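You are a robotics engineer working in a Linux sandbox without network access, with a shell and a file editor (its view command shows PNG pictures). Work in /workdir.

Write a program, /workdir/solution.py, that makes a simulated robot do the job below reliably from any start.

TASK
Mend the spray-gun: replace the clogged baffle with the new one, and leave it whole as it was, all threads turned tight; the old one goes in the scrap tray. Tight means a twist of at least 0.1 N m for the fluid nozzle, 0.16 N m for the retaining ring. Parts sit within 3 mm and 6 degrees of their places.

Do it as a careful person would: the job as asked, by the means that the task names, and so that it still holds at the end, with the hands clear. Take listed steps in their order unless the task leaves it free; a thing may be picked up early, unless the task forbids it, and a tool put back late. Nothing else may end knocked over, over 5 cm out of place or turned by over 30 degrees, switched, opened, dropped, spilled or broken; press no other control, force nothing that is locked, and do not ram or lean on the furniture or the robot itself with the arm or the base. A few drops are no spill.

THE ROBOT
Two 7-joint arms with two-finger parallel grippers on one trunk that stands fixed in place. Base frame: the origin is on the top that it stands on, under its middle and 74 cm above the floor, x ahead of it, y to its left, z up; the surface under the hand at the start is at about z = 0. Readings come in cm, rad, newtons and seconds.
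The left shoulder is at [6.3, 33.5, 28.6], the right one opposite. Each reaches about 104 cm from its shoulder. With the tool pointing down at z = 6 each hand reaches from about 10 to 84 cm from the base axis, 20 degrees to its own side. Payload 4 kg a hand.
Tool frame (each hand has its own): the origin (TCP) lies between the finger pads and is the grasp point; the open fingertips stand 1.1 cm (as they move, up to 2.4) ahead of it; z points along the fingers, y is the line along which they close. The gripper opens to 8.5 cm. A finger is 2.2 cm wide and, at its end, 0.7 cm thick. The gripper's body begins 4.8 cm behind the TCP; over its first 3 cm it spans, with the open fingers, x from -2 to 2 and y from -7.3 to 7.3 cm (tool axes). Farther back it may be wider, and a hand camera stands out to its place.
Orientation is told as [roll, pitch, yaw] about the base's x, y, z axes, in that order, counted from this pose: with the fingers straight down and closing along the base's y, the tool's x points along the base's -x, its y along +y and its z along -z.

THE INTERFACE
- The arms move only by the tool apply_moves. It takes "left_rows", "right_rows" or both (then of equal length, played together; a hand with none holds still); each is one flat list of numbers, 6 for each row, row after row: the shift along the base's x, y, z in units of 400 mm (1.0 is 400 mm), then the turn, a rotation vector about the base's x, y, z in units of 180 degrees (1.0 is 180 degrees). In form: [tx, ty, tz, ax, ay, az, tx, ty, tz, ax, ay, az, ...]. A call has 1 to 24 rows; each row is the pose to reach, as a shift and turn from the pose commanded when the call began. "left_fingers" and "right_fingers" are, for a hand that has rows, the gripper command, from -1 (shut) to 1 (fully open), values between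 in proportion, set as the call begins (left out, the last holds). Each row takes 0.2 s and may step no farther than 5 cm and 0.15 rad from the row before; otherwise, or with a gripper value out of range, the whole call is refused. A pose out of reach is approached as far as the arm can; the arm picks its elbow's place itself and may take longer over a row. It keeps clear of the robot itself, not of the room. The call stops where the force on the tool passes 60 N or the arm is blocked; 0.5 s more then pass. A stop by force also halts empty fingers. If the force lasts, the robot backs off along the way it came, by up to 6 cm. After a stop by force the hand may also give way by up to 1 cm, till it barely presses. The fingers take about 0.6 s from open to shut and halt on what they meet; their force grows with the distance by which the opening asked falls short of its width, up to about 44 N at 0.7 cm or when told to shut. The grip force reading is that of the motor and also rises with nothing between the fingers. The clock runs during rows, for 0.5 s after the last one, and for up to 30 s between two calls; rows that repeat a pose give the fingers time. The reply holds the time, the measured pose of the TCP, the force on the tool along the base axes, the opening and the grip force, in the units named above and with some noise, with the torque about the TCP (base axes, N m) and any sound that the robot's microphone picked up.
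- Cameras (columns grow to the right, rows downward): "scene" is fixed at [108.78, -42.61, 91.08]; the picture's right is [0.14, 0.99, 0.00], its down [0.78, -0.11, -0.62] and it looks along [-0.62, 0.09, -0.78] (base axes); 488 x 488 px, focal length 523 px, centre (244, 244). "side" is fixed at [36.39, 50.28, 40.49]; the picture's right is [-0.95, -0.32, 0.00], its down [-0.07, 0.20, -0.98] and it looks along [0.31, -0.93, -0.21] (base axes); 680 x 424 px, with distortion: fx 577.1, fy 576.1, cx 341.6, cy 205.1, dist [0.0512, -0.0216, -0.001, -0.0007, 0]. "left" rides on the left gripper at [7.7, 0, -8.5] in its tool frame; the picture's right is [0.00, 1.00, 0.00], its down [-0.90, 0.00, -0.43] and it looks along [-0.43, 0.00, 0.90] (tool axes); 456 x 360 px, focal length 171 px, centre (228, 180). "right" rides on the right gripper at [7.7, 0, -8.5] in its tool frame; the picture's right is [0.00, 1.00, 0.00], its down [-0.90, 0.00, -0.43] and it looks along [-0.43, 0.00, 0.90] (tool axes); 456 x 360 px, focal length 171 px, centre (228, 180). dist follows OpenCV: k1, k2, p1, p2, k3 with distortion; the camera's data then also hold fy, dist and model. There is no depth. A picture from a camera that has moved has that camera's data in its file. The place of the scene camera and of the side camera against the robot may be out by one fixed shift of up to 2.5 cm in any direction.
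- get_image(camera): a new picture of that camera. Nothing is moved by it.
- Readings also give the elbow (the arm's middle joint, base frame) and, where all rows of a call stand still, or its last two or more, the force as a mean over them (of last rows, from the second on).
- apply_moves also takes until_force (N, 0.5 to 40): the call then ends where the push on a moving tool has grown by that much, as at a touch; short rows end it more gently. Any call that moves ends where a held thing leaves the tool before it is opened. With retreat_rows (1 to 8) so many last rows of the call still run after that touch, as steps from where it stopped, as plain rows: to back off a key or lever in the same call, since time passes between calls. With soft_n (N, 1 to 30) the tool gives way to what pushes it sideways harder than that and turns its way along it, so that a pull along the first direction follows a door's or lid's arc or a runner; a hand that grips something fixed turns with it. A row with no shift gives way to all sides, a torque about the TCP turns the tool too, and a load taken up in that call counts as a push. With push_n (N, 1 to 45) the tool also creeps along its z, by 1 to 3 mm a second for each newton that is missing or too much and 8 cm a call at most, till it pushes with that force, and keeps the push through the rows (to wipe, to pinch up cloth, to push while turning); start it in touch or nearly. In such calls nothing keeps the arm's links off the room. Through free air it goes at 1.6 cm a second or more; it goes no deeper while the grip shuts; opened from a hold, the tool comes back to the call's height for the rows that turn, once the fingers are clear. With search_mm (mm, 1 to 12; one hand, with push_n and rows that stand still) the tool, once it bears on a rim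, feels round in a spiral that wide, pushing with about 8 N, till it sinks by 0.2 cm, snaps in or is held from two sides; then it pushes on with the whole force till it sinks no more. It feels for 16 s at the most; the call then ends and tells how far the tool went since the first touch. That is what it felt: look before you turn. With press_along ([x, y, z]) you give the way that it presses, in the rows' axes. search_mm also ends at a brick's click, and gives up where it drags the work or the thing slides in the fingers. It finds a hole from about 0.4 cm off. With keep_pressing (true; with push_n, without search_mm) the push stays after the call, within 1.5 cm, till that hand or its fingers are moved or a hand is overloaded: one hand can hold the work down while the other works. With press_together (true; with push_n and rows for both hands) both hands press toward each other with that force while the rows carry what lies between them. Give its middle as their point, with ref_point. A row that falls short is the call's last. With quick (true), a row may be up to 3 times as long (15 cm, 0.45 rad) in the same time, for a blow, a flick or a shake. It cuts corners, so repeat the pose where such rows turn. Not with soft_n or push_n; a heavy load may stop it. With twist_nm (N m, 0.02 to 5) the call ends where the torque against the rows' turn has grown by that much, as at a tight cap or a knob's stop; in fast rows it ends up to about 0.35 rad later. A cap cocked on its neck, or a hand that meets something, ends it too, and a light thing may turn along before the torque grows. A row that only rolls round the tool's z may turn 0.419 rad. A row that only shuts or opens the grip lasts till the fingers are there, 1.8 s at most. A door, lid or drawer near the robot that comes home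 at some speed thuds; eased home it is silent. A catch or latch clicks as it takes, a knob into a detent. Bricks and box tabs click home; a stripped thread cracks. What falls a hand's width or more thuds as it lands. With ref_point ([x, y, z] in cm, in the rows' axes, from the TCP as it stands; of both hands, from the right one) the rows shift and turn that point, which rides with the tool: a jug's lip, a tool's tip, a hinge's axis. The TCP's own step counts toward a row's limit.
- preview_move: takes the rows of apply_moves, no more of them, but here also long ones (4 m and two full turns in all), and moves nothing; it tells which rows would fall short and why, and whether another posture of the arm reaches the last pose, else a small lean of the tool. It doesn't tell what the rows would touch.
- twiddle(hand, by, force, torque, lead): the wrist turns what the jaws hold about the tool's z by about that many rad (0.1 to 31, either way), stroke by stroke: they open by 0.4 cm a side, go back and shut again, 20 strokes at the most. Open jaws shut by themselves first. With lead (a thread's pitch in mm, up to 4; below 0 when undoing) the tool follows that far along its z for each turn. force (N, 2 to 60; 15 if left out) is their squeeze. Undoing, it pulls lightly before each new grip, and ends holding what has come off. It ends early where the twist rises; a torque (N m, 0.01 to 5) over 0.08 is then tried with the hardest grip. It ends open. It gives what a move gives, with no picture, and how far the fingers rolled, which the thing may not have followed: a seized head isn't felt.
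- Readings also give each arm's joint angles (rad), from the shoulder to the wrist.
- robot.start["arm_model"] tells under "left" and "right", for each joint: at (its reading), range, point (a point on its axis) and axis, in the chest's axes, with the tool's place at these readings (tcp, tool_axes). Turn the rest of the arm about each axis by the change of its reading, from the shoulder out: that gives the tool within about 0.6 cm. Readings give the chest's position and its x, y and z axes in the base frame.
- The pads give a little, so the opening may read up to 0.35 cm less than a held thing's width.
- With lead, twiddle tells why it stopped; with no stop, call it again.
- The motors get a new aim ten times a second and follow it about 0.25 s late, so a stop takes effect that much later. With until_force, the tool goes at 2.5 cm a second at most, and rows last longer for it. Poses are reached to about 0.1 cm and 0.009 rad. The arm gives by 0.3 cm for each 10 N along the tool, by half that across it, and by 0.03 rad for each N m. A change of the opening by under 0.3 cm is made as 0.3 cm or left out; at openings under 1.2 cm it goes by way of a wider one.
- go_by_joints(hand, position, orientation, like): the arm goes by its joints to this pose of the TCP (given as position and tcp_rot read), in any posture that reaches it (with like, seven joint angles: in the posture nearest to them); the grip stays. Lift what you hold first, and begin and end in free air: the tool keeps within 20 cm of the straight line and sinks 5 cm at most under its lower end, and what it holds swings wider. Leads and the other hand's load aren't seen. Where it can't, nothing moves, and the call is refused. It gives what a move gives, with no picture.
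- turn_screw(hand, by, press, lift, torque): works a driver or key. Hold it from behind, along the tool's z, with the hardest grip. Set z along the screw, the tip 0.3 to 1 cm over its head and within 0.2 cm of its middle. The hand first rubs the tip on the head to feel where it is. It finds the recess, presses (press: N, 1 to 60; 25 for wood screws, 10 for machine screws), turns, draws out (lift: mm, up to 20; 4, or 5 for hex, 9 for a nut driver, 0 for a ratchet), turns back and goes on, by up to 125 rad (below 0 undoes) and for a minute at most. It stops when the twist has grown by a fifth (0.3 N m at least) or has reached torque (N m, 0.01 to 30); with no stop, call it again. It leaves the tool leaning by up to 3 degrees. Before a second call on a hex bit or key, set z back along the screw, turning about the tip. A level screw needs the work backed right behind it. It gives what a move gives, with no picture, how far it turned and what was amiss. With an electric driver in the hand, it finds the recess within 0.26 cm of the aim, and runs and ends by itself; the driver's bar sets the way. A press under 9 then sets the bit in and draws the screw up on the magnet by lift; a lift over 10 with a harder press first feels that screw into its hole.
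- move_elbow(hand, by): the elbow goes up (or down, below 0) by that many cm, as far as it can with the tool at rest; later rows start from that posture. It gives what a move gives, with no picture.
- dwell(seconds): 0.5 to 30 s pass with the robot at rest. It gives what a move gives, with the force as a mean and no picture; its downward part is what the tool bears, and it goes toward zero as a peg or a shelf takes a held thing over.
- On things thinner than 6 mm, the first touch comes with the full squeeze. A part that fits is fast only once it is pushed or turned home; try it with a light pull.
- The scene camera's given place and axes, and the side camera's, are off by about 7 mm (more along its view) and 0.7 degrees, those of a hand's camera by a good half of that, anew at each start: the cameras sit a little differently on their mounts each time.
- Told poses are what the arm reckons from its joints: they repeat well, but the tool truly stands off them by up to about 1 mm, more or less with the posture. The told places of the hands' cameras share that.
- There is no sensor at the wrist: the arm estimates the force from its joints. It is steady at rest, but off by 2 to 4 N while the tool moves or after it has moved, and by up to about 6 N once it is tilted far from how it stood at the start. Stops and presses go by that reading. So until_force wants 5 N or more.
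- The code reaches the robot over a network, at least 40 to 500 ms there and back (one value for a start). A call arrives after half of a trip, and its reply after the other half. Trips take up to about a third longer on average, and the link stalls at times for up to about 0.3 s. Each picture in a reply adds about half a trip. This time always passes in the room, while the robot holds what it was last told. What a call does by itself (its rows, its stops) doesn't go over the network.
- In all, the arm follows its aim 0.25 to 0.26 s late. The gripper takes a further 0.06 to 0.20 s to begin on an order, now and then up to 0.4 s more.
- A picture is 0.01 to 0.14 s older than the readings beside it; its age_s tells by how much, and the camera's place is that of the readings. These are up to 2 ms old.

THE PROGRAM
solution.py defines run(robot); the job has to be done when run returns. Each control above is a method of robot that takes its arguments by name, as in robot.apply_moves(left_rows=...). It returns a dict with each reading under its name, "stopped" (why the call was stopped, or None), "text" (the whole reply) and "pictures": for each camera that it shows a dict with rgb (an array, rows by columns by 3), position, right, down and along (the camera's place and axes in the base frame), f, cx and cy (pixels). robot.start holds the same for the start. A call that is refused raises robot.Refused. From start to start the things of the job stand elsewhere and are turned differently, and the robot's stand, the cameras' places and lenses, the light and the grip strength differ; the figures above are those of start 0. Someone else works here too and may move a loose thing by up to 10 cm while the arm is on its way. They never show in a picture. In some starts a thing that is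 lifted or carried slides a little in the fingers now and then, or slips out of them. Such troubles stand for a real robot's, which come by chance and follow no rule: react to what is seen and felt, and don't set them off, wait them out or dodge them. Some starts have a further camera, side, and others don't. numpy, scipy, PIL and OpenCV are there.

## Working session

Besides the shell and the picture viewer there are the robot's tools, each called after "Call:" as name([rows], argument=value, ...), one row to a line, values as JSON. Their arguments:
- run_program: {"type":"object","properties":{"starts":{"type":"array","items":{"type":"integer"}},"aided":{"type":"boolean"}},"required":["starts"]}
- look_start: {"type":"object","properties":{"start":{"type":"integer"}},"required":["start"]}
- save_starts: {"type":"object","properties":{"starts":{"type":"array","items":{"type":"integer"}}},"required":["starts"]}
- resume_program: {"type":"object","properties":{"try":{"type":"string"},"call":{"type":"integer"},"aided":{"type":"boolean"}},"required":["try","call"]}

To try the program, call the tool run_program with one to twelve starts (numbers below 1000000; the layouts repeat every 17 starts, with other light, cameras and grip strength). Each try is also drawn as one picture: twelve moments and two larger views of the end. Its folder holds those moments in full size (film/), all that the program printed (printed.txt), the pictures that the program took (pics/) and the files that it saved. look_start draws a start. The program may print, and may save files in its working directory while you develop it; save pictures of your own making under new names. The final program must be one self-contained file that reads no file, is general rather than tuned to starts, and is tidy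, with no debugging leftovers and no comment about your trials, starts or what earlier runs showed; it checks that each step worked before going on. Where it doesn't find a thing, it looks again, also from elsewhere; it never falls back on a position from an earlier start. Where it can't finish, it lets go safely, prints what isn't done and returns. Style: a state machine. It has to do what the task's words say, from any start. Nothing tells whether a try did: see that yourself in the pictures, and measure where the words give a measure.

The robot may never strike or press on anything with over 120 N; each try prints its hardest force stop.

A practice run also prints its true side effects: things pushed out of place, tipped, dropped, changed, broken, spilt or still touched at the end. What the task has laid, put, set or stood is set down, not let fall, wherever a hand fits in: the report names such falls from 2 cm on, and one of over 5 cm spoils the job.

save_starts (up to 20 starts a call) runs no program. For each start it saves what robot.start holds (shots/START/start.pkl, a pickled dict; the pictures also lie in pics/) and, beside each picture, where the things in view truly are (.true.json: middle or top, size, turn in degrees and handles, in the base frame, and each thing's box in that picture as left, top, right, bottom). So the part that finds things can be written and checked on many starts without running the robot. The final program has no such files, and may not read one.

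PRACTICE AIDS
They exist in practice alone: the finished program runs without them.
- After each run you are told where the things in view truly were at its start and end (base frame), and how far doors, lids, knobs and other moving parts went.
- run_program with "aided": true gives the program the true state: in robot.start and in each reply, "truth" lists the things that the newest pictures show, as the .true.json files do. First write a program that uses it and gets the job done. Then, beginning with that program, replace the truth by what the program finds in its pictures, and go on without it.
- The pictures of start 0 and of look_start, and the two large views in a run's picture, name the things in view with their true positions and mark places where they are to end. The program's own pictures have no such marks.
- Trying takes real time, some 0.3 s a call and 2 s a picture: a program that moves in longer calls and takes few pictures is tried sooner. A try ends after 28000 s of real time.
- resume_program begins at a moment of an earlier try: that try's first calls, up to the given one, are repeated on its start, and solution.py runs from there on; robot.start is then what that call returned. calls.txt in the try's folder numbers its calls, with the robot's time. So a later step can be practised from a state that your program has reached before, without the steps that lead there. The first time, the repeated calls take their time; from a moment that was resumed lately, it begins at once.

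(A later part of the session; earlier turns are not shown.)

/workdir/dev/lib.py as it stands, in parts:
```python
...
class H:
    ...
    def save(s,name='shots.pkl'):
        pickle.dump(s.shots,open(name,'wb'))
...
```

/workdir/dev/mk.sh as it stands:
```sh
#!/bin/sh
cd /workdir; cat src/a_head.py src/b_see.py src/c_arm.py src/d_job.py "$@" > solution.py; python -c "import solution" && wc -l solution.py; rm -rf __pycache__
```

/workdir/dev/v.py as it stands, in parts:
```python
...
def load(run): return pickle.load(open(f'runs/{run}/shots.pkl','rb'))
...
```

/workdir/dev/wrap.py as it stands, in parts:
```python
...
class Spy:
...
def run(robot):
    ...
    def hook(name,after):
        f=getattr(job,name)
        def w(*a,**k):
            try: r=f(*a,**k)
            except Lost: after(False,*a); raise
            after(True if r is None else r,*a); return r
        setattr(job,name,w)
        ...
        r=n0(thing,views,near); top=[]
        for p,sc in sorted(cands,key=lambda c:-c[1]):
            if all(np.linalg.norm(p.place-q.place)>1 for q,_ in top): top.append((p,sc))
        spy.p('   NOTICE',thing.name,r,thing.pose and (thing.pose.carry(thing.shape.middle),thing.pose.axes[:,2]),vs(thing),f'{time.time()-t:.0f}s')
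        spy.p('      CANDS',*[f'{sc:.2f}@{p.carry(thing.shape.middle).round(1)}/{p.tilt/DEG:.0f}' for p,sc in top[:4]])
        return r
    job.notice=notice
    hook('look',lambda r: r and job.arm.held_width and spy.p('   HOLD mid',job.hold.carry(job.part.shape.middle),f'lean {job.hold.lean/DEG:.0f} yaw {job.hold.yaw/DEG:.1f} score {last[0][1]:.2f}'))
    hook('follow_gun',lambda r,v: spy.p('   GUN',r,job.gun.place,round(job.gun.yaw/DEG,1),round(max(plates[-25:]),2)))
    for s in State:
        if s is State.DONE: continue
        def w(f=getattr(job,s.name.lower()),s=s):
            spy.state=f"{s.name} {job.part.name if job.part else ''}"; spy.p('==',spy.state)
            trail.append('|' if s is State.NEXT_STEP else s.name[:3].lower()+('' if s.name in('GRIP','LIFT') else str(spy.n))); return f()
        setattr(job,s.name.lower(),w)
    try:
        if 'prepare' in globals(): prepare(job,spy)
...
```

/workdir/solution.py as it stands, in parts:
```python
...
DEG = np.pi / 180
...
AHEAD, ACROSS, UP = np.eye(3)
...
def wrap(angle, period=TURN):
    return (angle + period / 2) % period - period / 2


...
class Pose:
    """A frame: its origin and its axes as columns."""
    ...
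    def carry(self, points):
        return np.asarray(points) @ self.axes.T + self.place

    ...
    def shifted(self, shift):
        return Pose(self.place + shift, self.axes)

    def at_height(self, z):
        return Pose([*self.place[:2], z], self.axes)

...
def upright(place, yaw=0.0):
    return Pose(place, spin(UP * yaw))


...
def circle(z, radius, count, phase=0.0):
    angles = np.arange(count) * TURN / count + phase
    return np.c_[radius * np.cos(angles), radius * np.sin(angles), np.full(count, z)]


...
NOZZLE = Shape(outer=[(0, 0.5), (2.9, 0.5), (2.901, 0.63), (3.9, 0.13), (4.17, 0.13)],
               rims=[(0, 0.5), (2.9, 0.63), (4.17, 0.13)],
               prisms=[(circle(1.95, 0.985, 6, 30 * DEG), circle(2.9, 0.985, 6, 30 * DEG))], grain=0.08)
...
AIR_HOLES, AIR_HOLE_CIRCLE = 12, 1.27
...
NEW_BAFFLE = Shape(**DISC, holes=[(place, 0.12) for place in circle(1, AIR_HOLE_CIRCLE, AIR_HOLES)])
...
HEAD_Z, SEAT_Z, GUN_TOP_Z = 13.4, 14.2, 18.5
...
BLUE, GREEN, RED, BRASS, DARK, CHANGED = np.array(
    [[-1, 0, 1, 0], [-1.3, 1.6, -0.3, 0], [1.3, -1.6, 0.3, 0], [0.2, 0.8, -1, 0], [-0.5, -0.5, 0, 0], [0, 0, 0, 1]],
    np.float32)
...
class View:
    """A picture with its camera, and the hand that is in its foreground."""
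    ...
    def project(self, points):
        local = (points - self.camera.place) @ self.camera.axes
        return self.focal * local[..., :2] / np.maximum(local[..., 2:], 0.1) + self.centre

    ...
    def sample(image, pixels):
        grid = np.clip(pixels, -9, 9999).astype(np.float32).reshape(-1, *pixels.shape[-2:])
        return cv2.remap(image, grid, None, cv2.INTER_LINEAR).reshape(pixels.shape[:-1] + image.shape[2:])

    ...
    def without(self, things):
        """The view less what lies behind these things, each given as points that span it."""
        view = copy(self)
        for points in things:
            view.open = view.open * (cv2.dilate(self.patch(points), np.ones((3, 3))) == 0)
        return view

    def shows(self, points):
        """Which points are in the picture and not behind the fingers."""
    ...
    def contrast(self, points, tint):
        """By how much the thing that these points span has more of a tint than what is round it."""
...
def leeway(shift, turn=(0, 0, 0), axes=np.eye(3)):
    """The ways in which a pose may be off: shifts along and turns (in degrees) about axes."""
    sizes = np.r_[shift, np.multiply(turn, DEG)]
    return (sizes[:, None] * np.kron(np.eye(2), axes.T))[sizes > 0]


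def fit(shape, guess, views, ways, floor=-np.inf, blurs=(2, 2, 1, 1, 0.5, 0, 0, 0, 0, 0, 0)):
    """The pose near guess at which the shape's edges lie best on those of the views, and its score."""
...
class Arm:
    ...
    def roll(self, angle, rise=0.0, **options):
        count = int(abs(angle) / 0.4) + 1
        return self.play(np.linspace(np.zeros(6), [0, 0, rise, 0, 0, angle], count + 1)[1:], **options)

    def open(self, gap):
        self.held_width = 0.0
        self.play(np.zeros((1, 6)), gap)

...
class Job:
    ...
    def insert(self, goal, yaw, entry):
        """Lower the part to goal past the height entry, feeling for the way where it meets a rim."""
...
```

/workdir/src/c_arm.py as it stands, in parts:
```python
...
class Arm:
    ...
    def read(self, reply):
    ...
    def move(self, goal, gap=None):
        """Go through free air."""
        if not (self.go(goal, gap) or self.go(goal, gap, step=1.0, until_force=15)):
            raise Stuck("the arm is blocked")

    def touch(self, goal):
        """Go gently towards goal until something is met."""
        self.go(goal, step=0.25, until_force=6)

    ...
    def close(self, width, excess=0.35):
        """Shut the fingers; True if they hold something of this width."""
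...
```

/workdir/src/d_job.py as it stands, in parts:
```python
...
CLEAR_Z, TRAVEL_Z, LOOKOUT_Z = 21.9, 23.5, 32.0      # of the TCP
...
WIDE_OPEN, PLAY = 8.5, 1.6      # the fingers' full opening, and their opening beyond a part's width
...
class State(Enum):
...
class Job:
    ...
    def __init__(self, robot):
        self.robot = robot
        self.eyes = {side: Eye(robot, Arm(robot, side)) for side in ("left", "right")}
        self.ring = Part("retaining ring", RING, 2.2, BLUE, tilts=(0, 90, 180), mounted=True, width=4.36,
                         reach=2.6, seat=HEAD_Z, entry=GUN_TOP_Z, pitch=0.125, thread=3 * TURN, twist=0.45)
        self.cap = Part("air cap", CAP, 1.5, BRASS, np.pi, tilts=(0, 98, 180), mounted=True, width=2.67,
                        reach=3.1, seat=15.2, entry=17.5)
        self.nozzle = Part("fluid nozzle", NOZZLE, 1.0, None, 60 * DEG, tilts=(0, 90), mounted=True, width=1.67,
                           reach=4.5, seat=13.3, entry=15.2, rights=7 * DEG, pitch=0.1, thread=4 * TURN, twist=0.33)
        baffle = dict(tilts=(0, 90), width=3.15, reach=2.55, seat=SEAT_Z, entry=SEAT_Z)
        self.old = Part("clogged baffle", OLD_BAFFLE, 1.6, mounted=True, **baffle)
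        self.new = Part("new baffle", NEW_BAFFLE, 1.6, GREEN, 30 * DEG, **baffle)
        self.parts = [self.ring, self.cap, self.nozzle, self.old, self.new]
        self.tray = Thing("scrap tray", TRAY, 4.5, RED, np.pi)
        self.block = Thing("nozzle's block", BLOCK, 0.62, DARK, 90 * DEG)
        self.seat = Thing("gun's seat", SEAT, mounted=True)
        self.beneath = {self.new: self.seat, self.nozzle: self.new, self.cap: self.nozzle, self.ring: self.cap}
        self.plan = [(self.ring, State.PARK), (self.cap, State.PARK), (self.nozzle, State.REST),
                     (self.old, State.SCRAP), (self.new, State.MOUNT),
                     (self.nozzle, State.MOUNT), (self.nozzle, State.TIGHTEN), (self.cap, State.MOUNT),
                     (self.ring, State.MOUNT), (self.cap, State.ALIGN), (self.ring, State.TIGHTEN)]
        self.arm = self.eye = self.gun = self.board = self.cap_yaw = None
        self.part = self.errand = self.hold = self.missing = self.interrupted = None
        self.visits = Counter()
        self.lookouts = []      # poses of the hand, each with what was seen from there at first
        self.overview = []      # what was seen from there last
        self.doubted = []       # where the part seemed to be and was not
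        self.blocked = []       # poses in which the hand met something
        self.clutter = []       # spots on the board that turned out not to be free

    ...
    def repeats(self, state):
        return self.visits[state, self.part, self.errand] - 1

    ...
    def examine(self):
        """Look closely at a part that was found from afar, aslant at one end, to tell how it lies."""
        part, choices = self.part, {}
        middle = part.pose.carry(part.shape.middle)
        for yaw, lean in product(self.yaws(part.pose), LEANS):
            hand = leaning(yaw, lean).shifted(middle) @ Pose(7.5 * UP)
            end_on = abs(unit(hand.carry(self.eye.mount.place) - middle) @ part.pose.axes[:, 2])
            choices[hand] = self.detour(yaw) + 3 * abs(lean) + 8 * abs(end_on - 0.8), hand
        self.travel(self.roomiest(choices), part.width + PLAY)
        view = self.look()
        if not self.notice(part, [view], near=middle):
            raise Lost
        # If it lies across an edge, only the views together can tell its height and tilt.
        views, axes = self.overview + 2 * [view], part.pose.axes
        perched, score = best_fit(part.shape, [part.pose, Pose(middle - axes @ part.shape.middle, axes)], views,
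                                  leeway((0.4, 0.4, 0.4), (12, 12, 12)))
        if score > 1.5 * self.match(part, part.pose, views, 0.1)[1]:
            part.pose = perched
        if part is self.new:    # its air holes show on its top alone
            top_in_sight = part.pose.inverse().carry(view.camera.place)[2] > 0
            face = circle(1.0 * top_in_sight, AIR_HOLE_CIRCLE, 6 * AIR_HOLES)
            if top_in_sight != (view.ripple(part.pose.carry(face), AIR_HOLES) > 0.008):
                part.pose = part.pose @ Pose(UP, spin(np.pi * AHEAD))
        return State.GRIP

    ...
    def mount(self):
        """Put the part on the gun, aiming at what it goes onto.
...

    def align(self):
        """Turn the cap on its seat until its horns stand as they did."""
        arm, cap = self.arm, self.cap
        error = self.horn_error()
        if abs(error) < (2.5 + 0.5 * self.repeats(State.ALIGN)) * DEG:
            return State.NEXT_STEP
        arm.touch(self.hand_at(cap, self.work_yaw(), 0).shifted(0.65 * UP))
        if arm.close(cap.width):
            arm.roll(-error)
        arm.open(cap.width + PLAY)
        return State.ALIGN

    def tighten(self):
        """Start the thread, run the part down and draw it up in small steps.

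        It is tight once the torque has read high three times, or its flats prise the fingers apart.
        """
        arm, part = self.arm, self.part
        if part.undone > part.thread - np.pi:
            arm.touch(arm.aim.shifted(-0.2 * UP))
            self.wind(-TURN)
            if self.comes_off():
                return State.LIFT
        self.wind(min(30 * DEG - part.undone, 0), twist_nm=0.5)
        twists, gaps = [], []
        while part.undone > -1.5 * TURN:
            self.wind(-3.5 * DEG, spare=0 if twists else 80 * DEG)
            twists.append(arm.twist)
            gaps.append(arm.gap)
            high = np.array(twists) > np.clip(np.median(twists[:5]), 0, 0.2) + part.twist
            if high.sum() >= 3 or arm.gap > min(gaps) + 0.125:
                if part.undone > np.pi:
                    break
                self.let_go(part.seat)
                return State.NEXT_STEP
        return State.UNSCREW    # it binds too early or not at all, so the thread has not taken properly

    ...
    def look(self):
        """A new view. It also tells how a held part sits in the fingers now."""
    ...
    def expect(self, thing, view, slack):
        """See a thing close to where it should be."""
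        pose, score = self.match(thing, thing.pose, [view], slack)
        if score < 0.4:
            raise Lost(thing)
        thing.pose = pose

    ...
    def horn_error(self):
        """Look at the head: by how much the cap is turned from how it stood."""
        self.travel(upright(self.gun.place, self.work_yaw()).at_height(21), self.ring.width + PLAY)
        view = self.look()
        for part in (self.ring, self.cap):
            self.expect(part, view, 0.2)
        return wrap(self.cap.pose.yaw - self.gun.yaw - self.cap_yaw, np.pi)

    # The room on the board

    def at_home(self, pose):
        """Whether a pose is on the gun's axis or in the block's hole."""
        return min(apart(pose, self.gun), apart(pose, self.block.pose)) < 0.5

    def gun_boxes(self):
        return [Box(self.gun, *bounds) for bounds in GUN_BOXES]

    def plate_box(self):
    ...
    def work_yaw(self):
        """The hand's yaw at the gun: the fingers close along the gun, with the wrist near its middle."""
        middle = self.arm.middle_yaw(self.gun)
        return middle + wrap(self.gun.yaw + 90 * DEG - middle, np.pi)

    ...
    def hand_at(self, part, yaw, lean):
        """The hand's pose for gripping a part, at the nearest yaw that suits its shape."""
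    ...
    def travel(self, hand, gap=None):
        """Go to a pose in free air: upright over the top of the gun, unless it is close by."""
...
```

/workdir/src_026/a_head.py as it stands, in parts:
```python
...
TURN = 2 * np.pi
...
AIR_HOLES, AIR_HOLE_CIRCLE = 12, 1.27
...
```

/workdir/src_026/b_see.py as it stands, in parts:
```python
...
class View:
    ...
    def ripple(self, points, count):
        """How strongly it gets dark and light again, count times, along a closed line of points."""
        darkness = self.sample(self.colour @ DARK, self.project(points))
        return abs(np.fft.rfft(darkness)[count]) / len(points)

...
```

```bash
cd /workdir && cat > dev/k2.py <<'EOF'
import pickle,sys,glob,numpy as np
sys.dont_write_bytecode=True
sys.path.insert(0,'/workdir')
from solution import *
from PIL import Image
np.set_printoptions(suppress=True,precision=2,linewidth=200)
tiles=[];E=[]
for r in sorted(glob.glob('runs/01[6-9]_*')+glob.glob('runs/02[01345]_*')):
    try: sh=pickle.load(open(r+'/shots.pkl','rb'))
    except Exception: continue
    X=[x for x in sh if x['tag'].startswith('TIGHTEN fluid') and 'camera' in x]
    if not X: continue
    x=X[-1]; t=x['truth'].get('new baffle')
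    if not t: continue
    v=View(x['pic'],Pose(*x['hand']),x['gap']); v.camera=Pose(*x['camera'])
    nz=[Pose(f[1],f[2]) for f in x['fits'] if f[0]=='NOZZLE'][-1]
    g=upright(nz.place,135*DEG).at_height(SEAT_Z)
    out=[]
    top=NOZZLE.points[NOZZLE.points[:,2]>1.9]
    for vv in (v,v.without([nz.carry(top)])):
        p,s=fit(NEW_BAFFLE,g,[vv],leeway((.2,.2,0),(0,0,20)))
        out+=[wrap(p.yaw/DEG-t['yaw'],30),s]
    p,s=fit(NEW_BAFFLE,g,[v],leeway((.2,.2,0),(0,0,20)))
    out.append(v.contrast(p.carry(NEW_BAFFLE.points),GREEN))
    E.append(out)
    if abs(out[0])>3 or abs(out[2])>3: print(r,np.array(out))
    px=v.project(g.carry(UP)); 
    if len(tiles)<12: tiles.append(np.array(Image.fromarray(np.asarray(x['pic']['rgb'],np.uint8)).crop((px[0]-32,px[1]-28,px[0]+32,px[1]+36)).resize((200,200),Image.BICUBIC)))
E=np.array(E); print(len(E),E.mean(0),E.std(0),E.min(0),E.max(0))
Image.fromarray(np.vstack([np.hstack(tiles[:6]),np.hstack(tiles[6:12])])).save('view/a.png')
EOF
python dev/k2.py
```

```text
runs/016_start11 [-10.36   0.95 -13.61   1.41   0.95]
runs/016_start12 [ 0.66  0.78 12.35  0.97  0.66]
runs/016_start6 [-0.06  1.07 -7.64  1.36  0.89]
runs/016_start7 [-0.89  0.97 14.34  1.3   0.91]
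runs/016_start8 [13.69  0.95 13.13  1.46  0.77]
runs/018_start13 [-14.32   0.98  -6.44   1.47   1.  ]
runs/018_start15 [-9.83  0.71 12.16  1.04  0.72]
runs/018_start21 [  0.41   1.22 -14.48   1.51   0.9 ]
runs/019_start30 [-7.18  0.9  -6.08  1.38  0.79]
runs/019_start33 [-14.75   1.05  14.55   1.57   0.91]
runs/019_start37 [ 0.1   1.3  14.94  1.58  1.05]
runs/020_start29 [-14.91   0.83 -14.94   1.28   0.82]
runs/020_start34 [-13.29   0.89  -8.67   1.39   0.77]
runs/020_start38 [-0.82  1.05 14.96  1.29  0.84]
runs/020_start39 [ 14.54   0.9  -14.41   1.37   0.86]
runs/020_start41 [-4.73  0.87  0.53  1.52  0.75]
runs/020_start42 [-0.38  1.04 -6.71  1.39  0.96]
runs/020_start43 [-8.26  0.88  0.22  1.69  0.79]
runs/021_start29 [ 8.63  0.85 -0.59  1.54  0.81]
runs/021_start31 [ -0.27   0.98 -14.33   1.14   0.83]
runs/021_start32 [0.12 0.97 8.52 1.36 0.9 ]
runs/021_start38 [ -0.21   1.08 -14.29   1.35   0.9 ]
runs/021_start39 [-14.79   0.97   0.27   1.68   0.87]
runs/021_start44 [13.65  0.86 13.55  1.33  0.9 ]
runs/023_start102 [-7.96  0.77 14.41  1.14  0.71]
runs/023_start105 [-0.44  1.03 12.99  1.17  0.8 ]
runs/023_start106 [ 0.12  1.18 14.84  1.45  0.8 ]
runs/025_start54 [ 0.66  0.84 -5.94  1.11  0.9 ]
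runs/025_start57 [-12.4    0.89   0.26   1.55   0.58]
runs/025_start60 [ 14.74   0.93 -13.88   1.37   0.87]
runs/025_start61 [13.96  0.95 14.32  1.37  0.88]
45 [-1.21  0.99  0.74  1.45  0.84] [7.63 0.14 9.54 0.2  0.11] [-14.91   0.71 -14.94   0.97   0.58] [14.74  1.3  14.96  1.86  1.07]
```

View /workdir/view/a.png

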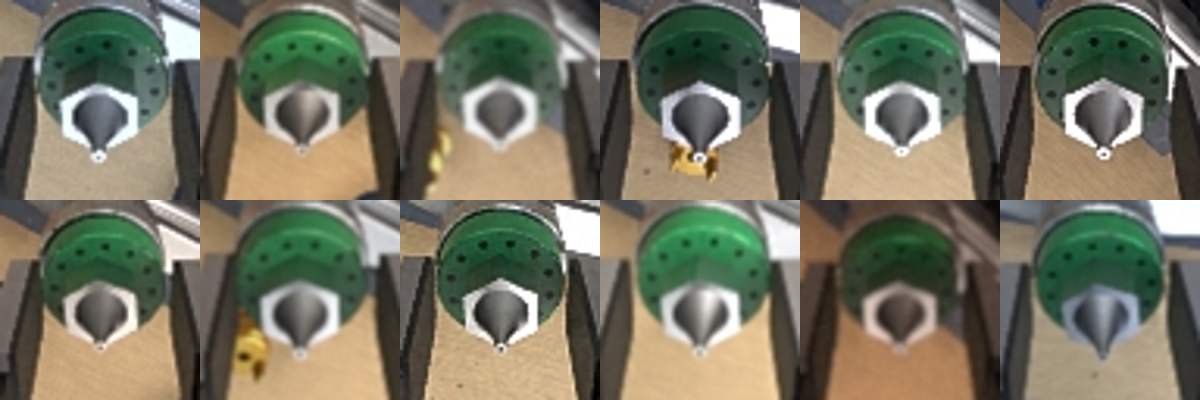

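```bash
cd /workdir && cat > dev/k3.py <<'EOF'
import pickle,sys,glob,numpy as np,os
sys.dont_write_bytecode=True
sys.path.insert(0,'/workdir')
from solution import *
np.set_printoptions(suppress=True,precision=2,linewidth=200)
if not os.path.exists('/tmp/k3.pkl'):
    D={'T':[],'G':[],'M':[]}
    for r in sorted(glob.glob('runs/01[6-9]_*')+glob.glob('runs/02[01345]_*')):
        try: sh=pickle.load(open(r+'/shots.pkl','rb'))
        except Exception: continue
        for k,tag in (('T','TIGHTEN fluid'),('G','GRIP new'),('M','MOUNT new')):
            X=[x for x in sh if x['tag'].startswith(tag) and 'camera' in x]
            if X and X[-1]['truth'].get('new baffle'): D[k].append((r,X[-1]))
    pickle.dump(D,open('/tmp/k3.pkl','wb'))
D=pickle.load(open('/tmp/k3.pkl','rb'))
def ripple(v,points,count,mode):
    d=v.sample(v.colour@DARK,v.project(points)); sh=v.shows(points)
    if mode==0: w=(d-d[sh].mean())*sh
    else:
        h=len(points)//count//2
        w=(d-(np.roll(d,h)+np.roll(d,-h))/2)/2*sh
    return np.fft.rfft(w)[count]/len(points)
for k in D:
  E=[]
  for r,x in D[k]:
    t=x['truth']['new baffle']
    v=View(x['pic'],Pose(*x['hand']),x['gap']); v.camera=Pose(*x['camera']); vv=v
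    if k=='T':
        nz=[Pose(f[1],f[2]) for f in x['fits'] if f[0]=='NOZZLE'][-1]
        g=upright(nz.place,135*DEG).at_height(SEAT_Z)
        vv=v.without([nz.carry(NOZZLE.points[NOZZLE.points[:,2]>2.8])])
    else: g=upright(t['centre'],0).shifted(-.5*UP)
    p,s=fit(NEW_BAFFLE,g,[v],leeway((.2,.2,0),(0,0,20)))
    out=[wrap(p.yaw/DEG-t['yaw'],30)]
    for u in (v,vv):
      for mode in (0,1):
        c=ripple(u,p.carry(circle(1,AIR_HOLE_CIRCLE,72)),12,mode)
        out+=[wrap((p.yaw-np.angle(c)/12)/DEG-t['yaw'],30)]
    out+=[abs(c)*100,*(p.place[:2]-t['centre'][:2])]
    E.append(out)
    if np.abs(out[1:5]).max()>2.5 or (k!='T' and abs(out[0])>3): print(r,np.array(out))
  E=np.array(E); print(k,len(E),'\n',E.mean(0),'\n',E.std(0),'\n',np.abs(E).max(0),E[:,5].min())
EOF
python dev/k3.py
```

```text
runs/016_start11 [-10.36   5.23   5.23   2.26   4.21   1.42  -0.14  -0.1 ]
runs/016_start8 [13.69 -3.88 -3.88 -1.98 -2.23  2.61 -0.   -0.13]
runs/018_start15 [ -9.83 -13.64 -13.64  -6.82  -3.6    0.33   0.14  -0.24]
runs/019_start30 [-7.18 -6.39 -6.39  1.47 -2.64  0.69  0.04 -0.07]
runs/020_start34 [-13.29 -13.91 -13.91  11.25  14.63   0.43  -0.03  -0.09]
runs/020_start43 [-8.26  8.8   8.8   5.58  6.56  1.58 -0.13 -0.15]
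runs/021_start29 [ 8.63 -9.19 -9.19 -1.09 -3.9   0.72  0.02 -0.22]
runs/021_start44 [13.65 -2.72 -2.72  0.93 -1.6   1.81 -0.02 -0.08]
runs/023_start102 [-7.96 12.29 12.29 -1.67  3.52  0.2  -0.1  -0.22]
T 45 
 [-1.21 -0.42 -0.42  0.14  0.28  3.57  0.   -0.02] 
 [7.63 4.23 4.23 2.3  2.74 1.68 0.05 0.09] 
 [14.91 13.91 13.91 11.25 14.63  6.63  0.14  0.24] 0.1957530826330185
runs/020_start31 [ 5.76  1.01  1.01  1.01  1.01  1.19  0.1  -0.2 ]
runs/020_start34 [5.25 5.95 5.95 5.95 5.95 0.14 0.01 0.03]
G 60 
 [ 0.09  0.04  0.04  0.04  0.04  7.42 -0.02 -0.03] 
 [1.07 0.87 0.87 0.87 0.87 1.98 0.05 0.08] 
 [ 5.76  5.95  5.95  5.95  5.95 10.84  0.14  0.28] 0.13525791466236115
runs/020_start34 [14.91 -8.34 -8.34 -8.34 -8.34  0.06  0.02  0.03]
M 58 
 [ 0.23 -0.17 -0.17 -0.17 -0.17  7.49 -0.02 -0.03] 
 [1.99 1.16 1.16 1.16 1.16 1.87 0.04 0.06] 
 [14.91  8.34  8.34  8.34  8.34 10.7   0.11  0.24] 0.059039488434791565
```

```bash
cd /workdir && cp -r src src_029 && python - <<'EOF'
p='src/b_see.py'; s=open(p).read()
s=s.replace('''        """How strongly it gets dark and light again, count times, along a closed line of points."""
''','''        """How it gets dark and light again, count times, along a closed line of points: a complex amplitude."""
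''').replace("return abs(np.fft.rfft(darkness)[count]) / len(points)","return np.fft.rfft(darkness)[count] / len(points)")
open(p,'w').write(s)
p='src/d_job.py'; s=open(p).read()
def rep(a,b):
    global s
    assert s.count(a)==1,a
    s=s.replace(a,b)
rep("(view.ripple(part.pose.carry(face), AIR_HOLES) > 0.008)","(abs(view.ripple(part.pose.carry(face), AIR_HOLES)) > 0.008)")
rep('''                     (self.nozzle, State.MOUNT), (self.nozzle, State.TIGHTEN), (self.cap, State.MOUNT),
                     (self.ring, State.MOUNT), (self.cap, State.ALIGN), (self.ring, State.TIGHTEN)]
''','''                     (self.nozzle, State.MOUNT), (self.nozzle, State.TIGHTEN), (self.new, State.ALIGN),
                     (self.cap, State.MOUNT), (self.ring, State.MOUNT), (self.cap, State.ALIGN),
                     (self.ring, State.TIGHTEN)]
''')
a=s.index("    def align(self):"); b=s.index("    def tighten(self):")
s=s[:a]+'''    def align(self):
        """Turn the cap or the baffle on its seat until it stands right; a thread over it drags it round."""
        arm, part = self.arm, self.part
        error = self.horn_error() if part is self.cap else self.hole_error()
        if abs(wrap(error, part.period)) < (2.5 + 0.5 * self.repeats(State.ALIGN)) * DEG:
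            return State.NEXT_STEP
        hand = self.hand_at(part, self.work_yaw(), 0).shifted(0.65 * self.ring.mounted * UP)
        arm.move(hand.at_height(arm.aim.z))
        arm.touch(hand)
        if arm.close(part.width):
            arm.roll(-error, twist_nm=0.5)
        arm.open(part.width + PLAY)
        return State.ALIGN

'''+s[b:]
rep('''    # The room on the board
''','''    def hole_error(self):
        """Look straight down past the nozzle: by how much the baffle's air holes are turned from the seat's.

        It is counted anticlockwise, so that turning them back cannot loosen the nozzle.
        """
        hand = upright(self.gun.place, self.work_yaw()) @ Pose(-self.eye.mount.place)
        self.travel(hand.at_height(CLEAR_Z), self.new.width + PLAY)
        view = self.look()
        self.expect(self.new, view, 0.15)
        face = upright(self.new.pose.place, self.gun.yaw).carry(circle(1, AIR_HOLE_CIRCLE, 6 * AIR_HOLES))
        return -np.angle(view.ripple(face, AIR_HOLES)) % TURN / AIR_HOLES

    # The room on the board
''')
open(p,'w').write(s)
p='dev/wrap.py'; s=open(p).read()
rep("    hook('follow_gun'","    hook('hole_error',lambda r: spy.p('   HOLES',r and round(wrap(r,30*DEG)/DEG,1),'true',spy.truth and wrap(spy.truth['new baffle']['yaw']-135,30),'nozzle',spy.truth and spy.truth['fluid nozzle']['yaw']))\n    hook('follow_gun'")
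open(p,'w').write(s)
EOF
cat dev/smoke.py | head -60; python dev/smoke.py | tail -3; dev/mk.sh dev/wrap.py
```

```text
# runs solution.py against a kinematic stand-in, to catch slips of the pen
import pickle,sys,os,numpy as np
sys.dont_write_bytecode=True; sys.path.insert(0,'/workdir'); import solution as S
from scipy.spatial.transform import Rotation
start=pickle.load(open('shots/9/start.pkl','rb')); shots=pickle.load(open('runs/010_start9/shots.pkl','rb')); shots=shots[:2]+shots
os.makedirs('/tmp/smoke',exist_ok=True); os.chdir('/tmp/smoke')
S.Pose.tilt=property(lambda s:np.arccos(np.clip(s.axes[2,2],-1,1)))
J=[]; i0=S.Job.__init__
def init(self,r): i0(self,r); J.append(self)
S.Job.__init__=init
f0=S.fit
S.fit=lambda shape,guess,views,ways,*a:(guess,1.5+f0(shape,guess,views,ways,*a,blurs=(1,))[1]*0) if J[0].part else f0(shape,guess,views,ways,*a)
c0=S.View.contrast; S.View.contrast=lambda s,*a: c0(s,*a)+(9 if J[0].part else 0)
S.View.bare=S.View.ripple=lambda *a:True
fg=S.Job.follow_gun
def follow(self,v):
    g=self.gun; P=[(t,t.pose) for t in self.parts+[self.seat]]; fg(self,v); self.gun=g
    for t,p in P: t.pose=p
    return True
S.Job.follow_gun=follow
n0=S.Job.notice; fall=[]
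def notice(self,t,v,near=None):
    p=t.pose; r=n0(self,t,v,near)
    if self.part and (near is not None or t is self.tray): t.pose=p; t.mounted=False
    elif self.part:
        t.pose=fall.pop() if fall else R.left; t.mounted=False
        a=t.pose.axes[:,2]; k=min(t.tilts,key=lambda x:abs(x-t.pose.tilt/S.DEG))*S.DEG-t.pose.tilt
        t.pose=t.shape.resting(S.spin(S.unit(np.cross(S.UP,a))*k)@t.pose.axes,np.r_[t.pose.carry(t.shape.middle)[:2],1.2])
    return r
S.Job.notice=notice
class R:
    class Refused(Exception): pass
    def __init__(s):
        s.start=start; s.st={k:v for k,v in start.items() if k.startswith(('left','right'))}; s.k=0; s.t=0; s.dropped=set()
    def reply(s,stop=None): s.t+=1; return dict(s.st,stopped=stop,text='',time_s=s.t)
    def move_elbow(s,**k): return s.reply()
    def get_image(s,camera):
        if not J[0].arm: return dict(pictures=start['pictures'])
        s.k+=1; p=dict(shots[min(s.k-1,8)]['pic'])
        if s.k>9:
            c=(J[0].arm.pose@J[0].eye.told_mount).shifted(J[0].eye.told_shift); p.update(position=c.place,right=c.axes[:,0],down=c.axes[:,1],along=c.axes[:,2])
        else: J[0].arm.pose=S.Pose(*shots[s.k-1]['hand'])
        return dict(pictures={camera:p})
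    def apply_moves(s,**k):
        d='right' if 'right_rows' in k else 'left'; j=J[0]
        rows=np.reshape(k[d+'_rows'],(-1,6))*([40]*3+[np.pi]*3); assert len(rows)<=24
        prev=np.vstack([np.zeros(6),rows[:-1]])
        assert np.linalg.norm((rows-prev)[:,:3],axis=1).max()<5
        a=(Rotation.from_rotvec(rows[:,3:])*Rotation.from_rotvec(prev[:,3:]).inv()).as_rotvec()
        assert np.linalg.norm(a,axis=1).max()<(.419 if abs(a[:,:2]).max()<1e-9 else .15)
        stop=None; sh=rows[-1,:3].copy()
        if k.get('until_force')==6: sh[2]=min(sh[2]+.7,0); stop='touch'
        if k.get('until_force')==9 and j.part.undone<j.part.thread: sh*=.2; stop='touch'
        p=np.array(s.st[d+'_position']); az=lambda p:np.arctan2(p[1]-(33 if d=='left' else -33),p[0]-6)
        q=list(s.st[d+'_joint angles']); q[6]+=(a[:,2].sum()-az(p+sh)+az(p))*(1 if d=='right' else -1); assert abs(q[6])<3.6,q
        s.st.update({d+'_position':(p+sh).round(2).tolist(),d+'_joint angles':q,d+'_tcp_rot':(Rotation.from_rotvec(rows[-1,3:])*Rotation.from_euler('xyz',s.st[d+'_tcp_rot'])).as_euler('xyz')})
        if d+'_fingers' in k:
            was=s.st[d+'_finger_gap']
            s.st[d+'_finger_gap']=(k[d+'_fingers']+1)*4.25 or j.part.width
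            if j.hold and was==j.part.width: R.left=j.arm.pose@j.hold
Done: the new baffle is in, both threads are tight and the old baffle is in the tray.
1494 solution.py
```

Call:
run_program(starts=[111,113,115,106,47,51,75,76,77,78], aided=true)

```text
start 111: the program ran to its end; ended at 690 s after 298 calls; force stops 0; side effects: none; picture: runs/030_start111/film.png
truly, at the start (base frame, cm): new baffle middle [59.5, -50.4, 1.7], turned 98.0 degrees; air cap middle [54.1, -37.1, 16.8], turned 135.0 degrees; retaining ring middle [54.1, -37.1, 14.7], turned 135.0 degrees; gun scrap top [67.9, -57.2, 1.6], turned 135.0 degrees
truly, at the end (base frame, cm): new baffle middle [54.1, -37.2, 14.7], turned 116.0 degrees; air cap middle [71.8, -41.6, 2.9], turned 135.0 degrees; fluid nozzle middle [54.1, -37.2, 15.4], turned 105.0 degrees; retaining ring middle [44.9, -14.7, 2.5], turned 127.0 degrees; clogged baffle middle [68.1, -57.4, 2.1], turned 134.0 degrees; gun scrap top [67.9, -57.3, 1.6], turned 135.0 degrees; clamped spray gun middle [51.2, -34.2, 7.7], turned 135.0 degrees; spray gun work board middle [55.5, -33.6, 1.3], turned 135.0 degrees; leaflet middle [38.0, -61.0, 13.3], turned 141.0 degrees; scrap tray middle [67.9, -57.3, 2.5], turned 135.0 degrees
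Not done: the step ALIGN keeps failing. Left to do or to check: align the new baffle, mount the air cap, mount the retaining ring, align the air cap, tighten the retaining ring.
fin0 sur4 | uns31 par46 | par62 | uns78 res101 | scr118 | mou136 | mou152 | tig165 | ali213 ali222 ali230 ali238 ali246 ali254 ali262 ali270 ali278 ali286 real 1247
{'new baffl': ([54.1, -37.2, 14.7], 116.0, 0), 'fluid noz': ([54.1, -37.2, 15.4], 105.0, 0), 'clogged b': ([68.1, -57.4, 2.1], 134.0, 0)}

start 113: the program ran to its end; ended at 584 s after 301 calls; force stops 0; side effects: none; picture: runs/030_start113/film.png
truly, at the start (base frame, cm): new baffle middle [74.0, -42.3, 1.7], turned -40.0 degrees; air cap middle [54.1, -37.1, 16.8], turned 135.0 degrees; retaining ring middle [54.1, -37.1, 14.7], turned 135.0 degrees; gun scrap top [67.9, -57.2, 1.6], turned 135.0 degrees; leaflet middle [35.8, -60.2, 13.3], turned 145.0 degrees
truly, at the end (base frame, cm): new baffle middle [54.2, -37.0, 14.7], turned -88.0 degrees; air cap middle [53.4, -18.6, 2.9], turned 136.0 degrees; fluid nozzle middle [54.2, -37.0, 15.4], turned 110.0 degrees; retaining ring middle [44.9, -14.4, 2.5], turned 125.0 degrees; clogged baffle middle [68.1, -57.2, 2.1], turned 150.0 degrees; gun scrap top [67.9, -57.2, 1.6], turned 135.0 degrees; clamped spray gun middle [51.3, -34.1, 7.7], turned 135.0 degrees; spray gun work board middle [55.5, -33.5, 1.3], turned 135.0 degrees; leaflet middle [35.8, -60.2, 13.3], turned 145.0 degrees; scrap tray middle [67.9, -57.2, 2.5], turned 135.0 degrees
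Not done: the step ALIGN keeps failing. Left to do or to check: align the new baffle, mount the air cap, mount the retaining ring, align the air cap, tighten the retaining ring.
fin0 sur4 | uns31 par46 | par63 | uns78 res101 | scr118 | mou136 | mou152 | tig166 | ali213 ali222 ali230 ali238 ali246 ali254 ali263 ali271 ali280 ali289 real 1081
{'new baffl': ([54.2, -37.0, 14.7], -88.0, 0), 'fluid noz': ([54.2, -37.0, 15.4], 110.0, 0), 'clogged b': ([68.1, -57.2, 2.1], 150.0, 0)}

start 115: the program ran to its end; ended at 697 s after 348 calls; force stops 0; side effects: none; picture: runs/030_start115/film.png
truly, at the start (base frame, cm): new baffle middle [56.1, -48.0, 1.7], turned -136.0 degrees; air cap middle [54.1, -37.1, 16.8], turned 135.0 degrees; retaining ring middle [54.1, -37.1, 14.7], turned 135.0 degrees; gun scrap top [72.7, -48.1, 1.6], turned 151.0 degrees; leaflet middle [37.5, -57.7, 13.3], turned 141.0 degrees; clamped spray gun middle [51.2, -34.2, 7.7], turned 135.0 degrees
truly, at the end (base frame, cm): new baffle middle [54.1, -37.1, 14.7], turned -40.0 degrees; air cap middle [54.1, -37.0, 16.8], turned 135.0 degrees; retaining ring middle [54.1, -37.1, 14.7], turned 124.0 degrees; clogged baffle middle [72.8, -48.1, 2.1], turned 150.0 degrees; gun scrap top [72.7, -48.0, 1.6], turned 151.0 degrees; clamped spray gun middle [51.2, -34.1, 7.7], turned 135.0 degrees; spray gun work board middle [55.5, -33.6, 1.3], turned 135.0 degrees; leaflet middle [37.5, -57.7, 13.3], turned 141.0 degrees; scrap tray middle [72.7, -48.0, 2.5], turned 151.0 degrees
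Done: the new baffle is in, both threads are tight and the old baffle is in the tray.
fin0 sur4 | uns33 par48 | par65 | uns82 res105 | scr122 | mou141 | mou157 | tig172 | ali220 ali229 ali237 ali245 ali253 ali261 | mou272 | mou287 | ali295 | tig302 | ins341 real 1281
{'new baffl': ([54.1, -37.1, 14.7], -40.0, 0), 'fluid noz': ([54.1, -37.1, 15.4], 100.0, 0), 'clogged b': ([72.8, -48.1, 2.1], 150.0, 0)}

start 106: the program ran to its end; ended at 608 s after 297 calls; force stops 0; side effects: none; picture: runs/030_start106/film.png
truly, at the start (base frame, cm): new baffle middle [64.4, -45.4, 1.7], turned -156.0 degrees; air cap middle [54.1, -37.1, 16.8], turned 135.0 degrees; retaining ring middle [54.1, -37.1, 14.7], turned 135.0 degrees; gun scrap top [74.1, -51.0, 1.6], turned -143.0 degrees; leaflet middle [36.7, -55.7, 13.3], turned 132.0 degrees; clamped spray gun middle [51.2, -34.2, 7.7], turned 135.0 degrees
truly, at the end (base frame, cm): new baffle middle [54.2, -37.1, 14.7], turned 143.0 degrees; air cap middle [53.7, -18.8, 2.9], turned 144.0 degrees; fluid nozzle middle [54.2, -37.1, 15.4], turned 113.0 degrees; retaining ring middle [45.2, -14.5, 2.5], turned 123.0 degrees; clogged baffle middle [74.3, -51.1, 2.1], turned -150.0 degrees; gun scrap top [74.2, -51.0, 1.6], turned -143.0 degrees; clamped spray gun middle [51.3, -34.2, 7.7], turned 135.0 degrees; spray gun work board middle [55.6, -33.6, 1.3], turned 135.0 degrees; leaflet middle [36.7, -55.7, 13.3], turned 132.0 degrees; scrap tray middle [74.2, -51.0, 2.5], turned -143.0 degrees
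Not done: the step ALIGN keeps failing. Left to do or to check: align the new baffle, mount the air cap, mount the retaining ring, align the air cap, tighten the retaining ring.
fin0 sur4 | uns29 par44 | par60 | uns76 res99 | scr116 | mou136 | mou152 | tig165 | ali212 ali221 ali229 ali237 ali245 ali253 ali261 ali269 ali277 ali285 real 1120
{'new baffl': ([54.2, -37.1, 14.7], 143.0, 0), 'fluid noz': ([54.2, -37.1, 15.4], 113.0, 0), 'clogged b': ([74.3, -51.1, 2.1], -150.0, 0)}

start 47: the program ran to its end; ended at 685 s after 310 calls; force stops 0; side effects: none; picture: runs/030_start47/film.png
truly, at the start (base frame, cm): new baffle middle [56.1, -48.0, 1.7], turned -136.0 degrees; air cap middle [54.1, -37.1, 16.8], turned 135.0 degrees; retaining ring middle [54.1, -37.1, 14.7], turned 135.0 degrees; gun scrap top [72.7, -48.1, 1.6], turned 151.0 degrees; leaflet middle [37.5, -57.7, 13.3], turned 141.0 degrees; clamped spray gun middle [51.2, -34.2, 7.7], turned 135.0 degrees
truly, at the end (base frame, cm): new baffle middle [54.2, -37.0, 14.7], turned -72.0 degrees; air cap middle [54.3, -37.0, 16.8], turned 135.0 degrees; retaining ring middle [54.2, -37.0, 14.7], turned 123.0 degrees; clogged baffle middle [73.0, -48.0, 2.1], turned 150.0 degrees; gun scrap top [72.7, -48.0, 1.6], turned 151.0 degrees; clamped spray gun middle [51.3, -34.1, 7.7], turned 135.0 degrees; spray gun work board middle [55.6, -33.5, 1.3], turned 135.0 degrees; leaflet middle [37.5, -57.7, 13.3], turned 141.0 degrees; scrap tray middle [72.7, -48.0, 2.5], turned 151.0 degrees
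Done: the new baffle is in, both threads are tight and the old baffle is in the tray.
fin0 sur4 | uns30 par45 | par61 | uns76 res99 | scr116 | mou134 | mou150 | tig164 | ali207 ali216 ali224 | mou234 | mou249 | ali257 | tig264 | ins303 real 1324
{'new baffl': ([54.2, -37.0, 14.7], -72.0, 0), 'fluid noz': ([54.2, -37.0, 15.4], 111.0, 0), 'clogged b': ([73.0, -48.0, 2.1], 150.0, 0)}

start 51: the program ran to its end; ended at 611 s after 310 calls; force stops 0; side effects: none; picture: runs/030_start51/film.png
truly, at the start (base frame, cm): new baffle middle [66.9, -32.8, 1.7], turned -32.0 degrees; air cap middle [54.1, -37.1, 16.8], turned 135.0 degrees; retaining ring middle [54.1, -37.1, 14.7], turned 135.0 degrees; gun scrap top [70.3, -51.6, 1.6], turned 164.0 degrees; leaflet middle [41.7, -63.9, 13.3], turned 135.0 degrees; clamped spray gun middle [51.2, -34.2, 7.7], turned 135.0 degrees; spray gun work board middle [55.5, -33.6, 1.3], turned 135.0 degrees
truly, at the end (base frame, cm): new baffle middle [54.2, -37.1, 14.7], turned -59.0 degrees; air cap middle [53.5, -18.8, 2.9], turned 136.0 degrees; fluid nozzle middle [54.2, -37.1, 15.4], turned 105.0 degrees; retaining ring middle [45.0, -14.6, 2.5], turned 124.0 degrees; clogged baffle middle [70.5, -51.6, 2.1], turned 165.0 degrees; gun scrap top [70.3, -51.6, 1.6], turned 164.0 degrees; clamped spray gun middle [51.3, -34.2, 7.7], turned 135.0 degrees; spray gun work board middle [55.6, -33.6, 1.3], turned 135.0 degrees; scrap tray middle [70.3, -51.6, 2.5], turned 164.0 degrees; leaflet middle [41.7, -63.9, 13.3], turned 135.0 degrees
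Not done: the step ALIGN keeps failing. Left to do or to check: align the new baffle, mount the air cap, mount the retaining ring, align the air cap, tighten the retaining ring.
fin0 sur4 | uns29 par44 | par60 | uns76 res99 | scr116 | mou134 | mou150 | tig173 | ali220 ali229 ali237 ali245 ali254 ali263 ali272 ali281 ali289 ali298 real 1118
{'new baffl': ([54.2, -37.1, 14.7], -59.0, 0), 'fluid noz': ([54.2, -37.1, 15.4], 105.0, 0), 'clogged b': ([70.5, -51.6, 2.1], 165.0, 0)}

start 75: the program ran to its end; ended at 591 s after 305 calls; force stops 0; side effects: none; picture: runs/030_start75/film.png
truly, at the start (base frame, cm): new baffle middle [72.8, -37.6, 1.7], turned 1.0 degrees; air cap middle [54.1, -37.1, 16.8], turned 135.0 degrees; retaining ring middle [54.1, -37.1, 14.7], turned 135.0 degrees; gun scrap top [66.0, -48.9, 1.6], turned -142.0 degrees; leaflet middle [41.0, -63.2, 13.3], turned 140.0 degrees; clamped spray gun middle [51.2, -34.2, 7.7], turned 135.0 degrees
truly, at the end (base frame, cm): new baffle middle [54.2, -37.1, 14.7], turned -15.0 degrees; air cap middle [54.1, -37.1, 16.8], turned 135.0 degrees; retaining ring middle [54.2, -37.1, 14.7], turned 124.0 degrees; clogged baffle middle [66.4, -49.0, 2.1], turned 45.0 degrees; gun scrap top [66.1, -48.9, 1.6], turned -142.0 degrees; clamped spray gun middle [51.3, -34.2, 7.7], turned 135.0 degrees; spray gun work board middle [55.5, -33.6, 1.3], turned 135.0 degrees; scrap tray middle [66.1, -48.9, 2.5], turned -142.0 degrees; leaflet middle [41.0, -63.2, 13.3], turned 140.0 degrees
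Done: the new baffle is in, both threads are tight and the old baffle is in the tray.
fin0 sur4 | uns30 par45 | par61 | uns77 res100 | scr117 | mou135 | mou152 | tig165 | ali212 | mou224 | mou239 | ali247 | tig254 | ins298 real 1174
{'new baffl': ([54.2, -37.1, 14.7], -15.0, 0), 'fluid noz': ([54.2, -37.1, 15.4], 108.0, 0), 'clogged b': ([66.4, -49.0, 2.1], 45.0, 0)}

start 76: the program ran to its end; ended at 651 s after 301 calls; force stops 0; side effects: none; picture: runs/030_start76/film.png
truly, at the start (base frame, cm): new baffle middle [61.5, -31.4, 1.7], turned 113.0 degrees; air cap middle [54.1, -37.1, 16.8], turned 135.0 degrees; retaining ring middle [54.1, -37.1, 14.7], turned 135.0 degrees; gun scrap top [74.4, -50.3, 1.6], turned -115.0 degrees; leaflet middle [38.6, -65.9, 13.3], turned 143.0 degrees; clamped spray gun middle [51.2, -34.2, 7.7], turned 135.0 degrees
truly, at the end (base frame, cm): new baffle middle [54.2, -37.0, 14.7], turned 94.0 degrees; air cap middle [61.3, -49.2, 2.9], turned 150.0 degrees; fluid nozzle middle [54.2, -37.0, 15.4], turned 96.0 degrees; retaining ring middle [44.9, -14.6, 2.5], turned 124.0 degrees; clogged baffle middle [74.7, -50.3, 2.1], turned 60.0 degrees; gun scrap top [74.4, -50.3, 1.6], turned -115.0 degrees; clamped spray gun middle [51.3, -34.1, 7.7], turned 135.0 degrees; spray gun work board middle [55.6, -33.5, 1.3], turned 135.0 degrees; scrap tray middle [74.4, -50.3, 2.5], turned -115.0 degrees; leaflet middle [38.6, -65.9, 13.3], turned 143.0 degrees
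Not done: the step ALIGN keeps failing. Left to do or to check: align the new baffle, mount the air cap, mount the retaining ring, align the air cap, tighten the retaining ring.
fin0 sur4 | uns31 par46 | par62 | uns78 res101 | scr118 | mou136 | mou152 | tig164 | ali213 ali222 ali230 ali238 ali246 ali254 ali262 ali271 ali280 ali289 real 1151
{'new baffl': ([54.2, -37.0, 14.7], 94.0, 0), 'fluid noz': ([54.2, -37.0, 15.4], 96.0, 0), 'clogged b': ([74.7, -50.3, 2.1], 60.0, 0)}

start 77: the program ran to its end; ended at 610 s after 310 calls; force stops 0; side effects: none; picture: runs/030_start77/film.png
truly, at the start (base frame, cm): new baffle middle [59.5, -50.4, 1.7], turned 98.0 degrees; air cap middle [54.1, -37.1, 16.8], turned 135.0 degrees; retaining ring middle [54.1, -37.1, 14.7], turned 135.0 degrees; gun scrap top [67.9, -57.2, 1.6], turned 135.0 degrees; leaflet middle [38.0, -61.0, 13.3], turned 141.0 degrees; clamped spray gun middle [51.2, -34.2, 7.7], turned 135.0 degrees
truly, at the end (base frame, cm): new baffle middle [54.1, -37.2, 14.7], turned 136.0 degrees; air cap middle [54.1, -37.2, 16.8], turned 134.0 degrees; retaining ring middle [54.1, -37.1, 14.7], turned 123.0 degrees; clogged baffle middle [68.1, -57.5, 2.1], turned 135.0 degrees; gun scrap top [67.9, -57.3, 1.6], turned 135.0 degrees; clamped spray gun middle [51.2, -34.2, 7.7], turned 135.0 degrees; spray gun work board middle [55.5, -33.6, 1.3], turned 135.0 degrees; leaflet middle [38.0, -61.0, 13.3], turned 141.0 degrees; scrap tray middle [67.9, -57.3, 2.5], turned 135.0 degrees
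Done: the new baffle is in, both threads are tight and the old baffle is in the tray.
fin0 sur4 | uns31 par46 | par62 | uns79 res102 | scr119 | mou137 | mou154 | tig168 | ali215 | mou227 | mou242 | ali250 | tig257 | ins303 real 1221
{'new baffl': ([54.1, -37.2, 14.7], 136.0, 0), 'fluid noz': ([54.1, -37.1, 15.4], 104.0, 0), 'clogged b': ([68.1, -57.5, 2.1], 135.0, 0)}

start 78: the program ran to its end; ended at 578 s after 296 calls; force stops 0; side effects: none; picture: runs/030_start78/film.png
truly, at the start (base frame, cm): new baffle middle [58.8, -39.2, 1.7], turned 67.0 degrees; air cap middle [50.6, -33.6, 16.8], turned 135.0 degrees; retaining ring middle [50.6, -33.6, 14.7], turned 135.0 degrees; gun scrap top [71.6, -45.2, 1.6], turned -104.0 degrees; leaflet middle [38.0, -62.9, 13.3], turned 151.0 degrees; clamped spray gun middle [47.7, -30.7, 7.7], turned 135.0 degrees; spray gun work board middle [52.0, -30.0, 1.3], turned 135.0 degrees
truly, at the end (base frame, cm): new baffle middle [50.7, -33.5, 14.7], turned 107.0 degrees; air cap middle [50.6, -33.6, 16.8], turned 135.0 degrees; retaining ring middle [50.7, -33.5, 14.7], turned 121.0 degrees; clogged baffle middle [72.1, -45.2, 2.1], turned 75.0 degrees; gun scrap top [71.7, -45.1, 1.6], turned -104.0 degrees; clamped spray gun middle [47.8, -30.6, 7.7], turned 135.0 degrees; spray gun work board middle [52.0, -30.0, 1.3], turned 135.0 degrees; scrap tray middle [71.7, -45.1, 2.5], turned -104.0 degrees; leaflet middle [38.0, -62.9, 13.3], turned 151.0 degrees
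Done: the new baffle is in, both threads are tight and the old baffle is in the tray.
fin0 sur4 | uns30 par45 | par61 | uns76 res99 | scr116 | mou134 | mou150 | tig162 | ali208 | mou218 | mou233 | ali241 | tig249 | ins289 real 1139
{'new baffl': ([50.7, -33.5, 14.7], 107.0, 0), 'fluid noz': ([50.7, -33.5, 15.4], 110.0, 0), 'clogged b': ([72.1, -45.2, 2.1], 75.0, 0)}
```

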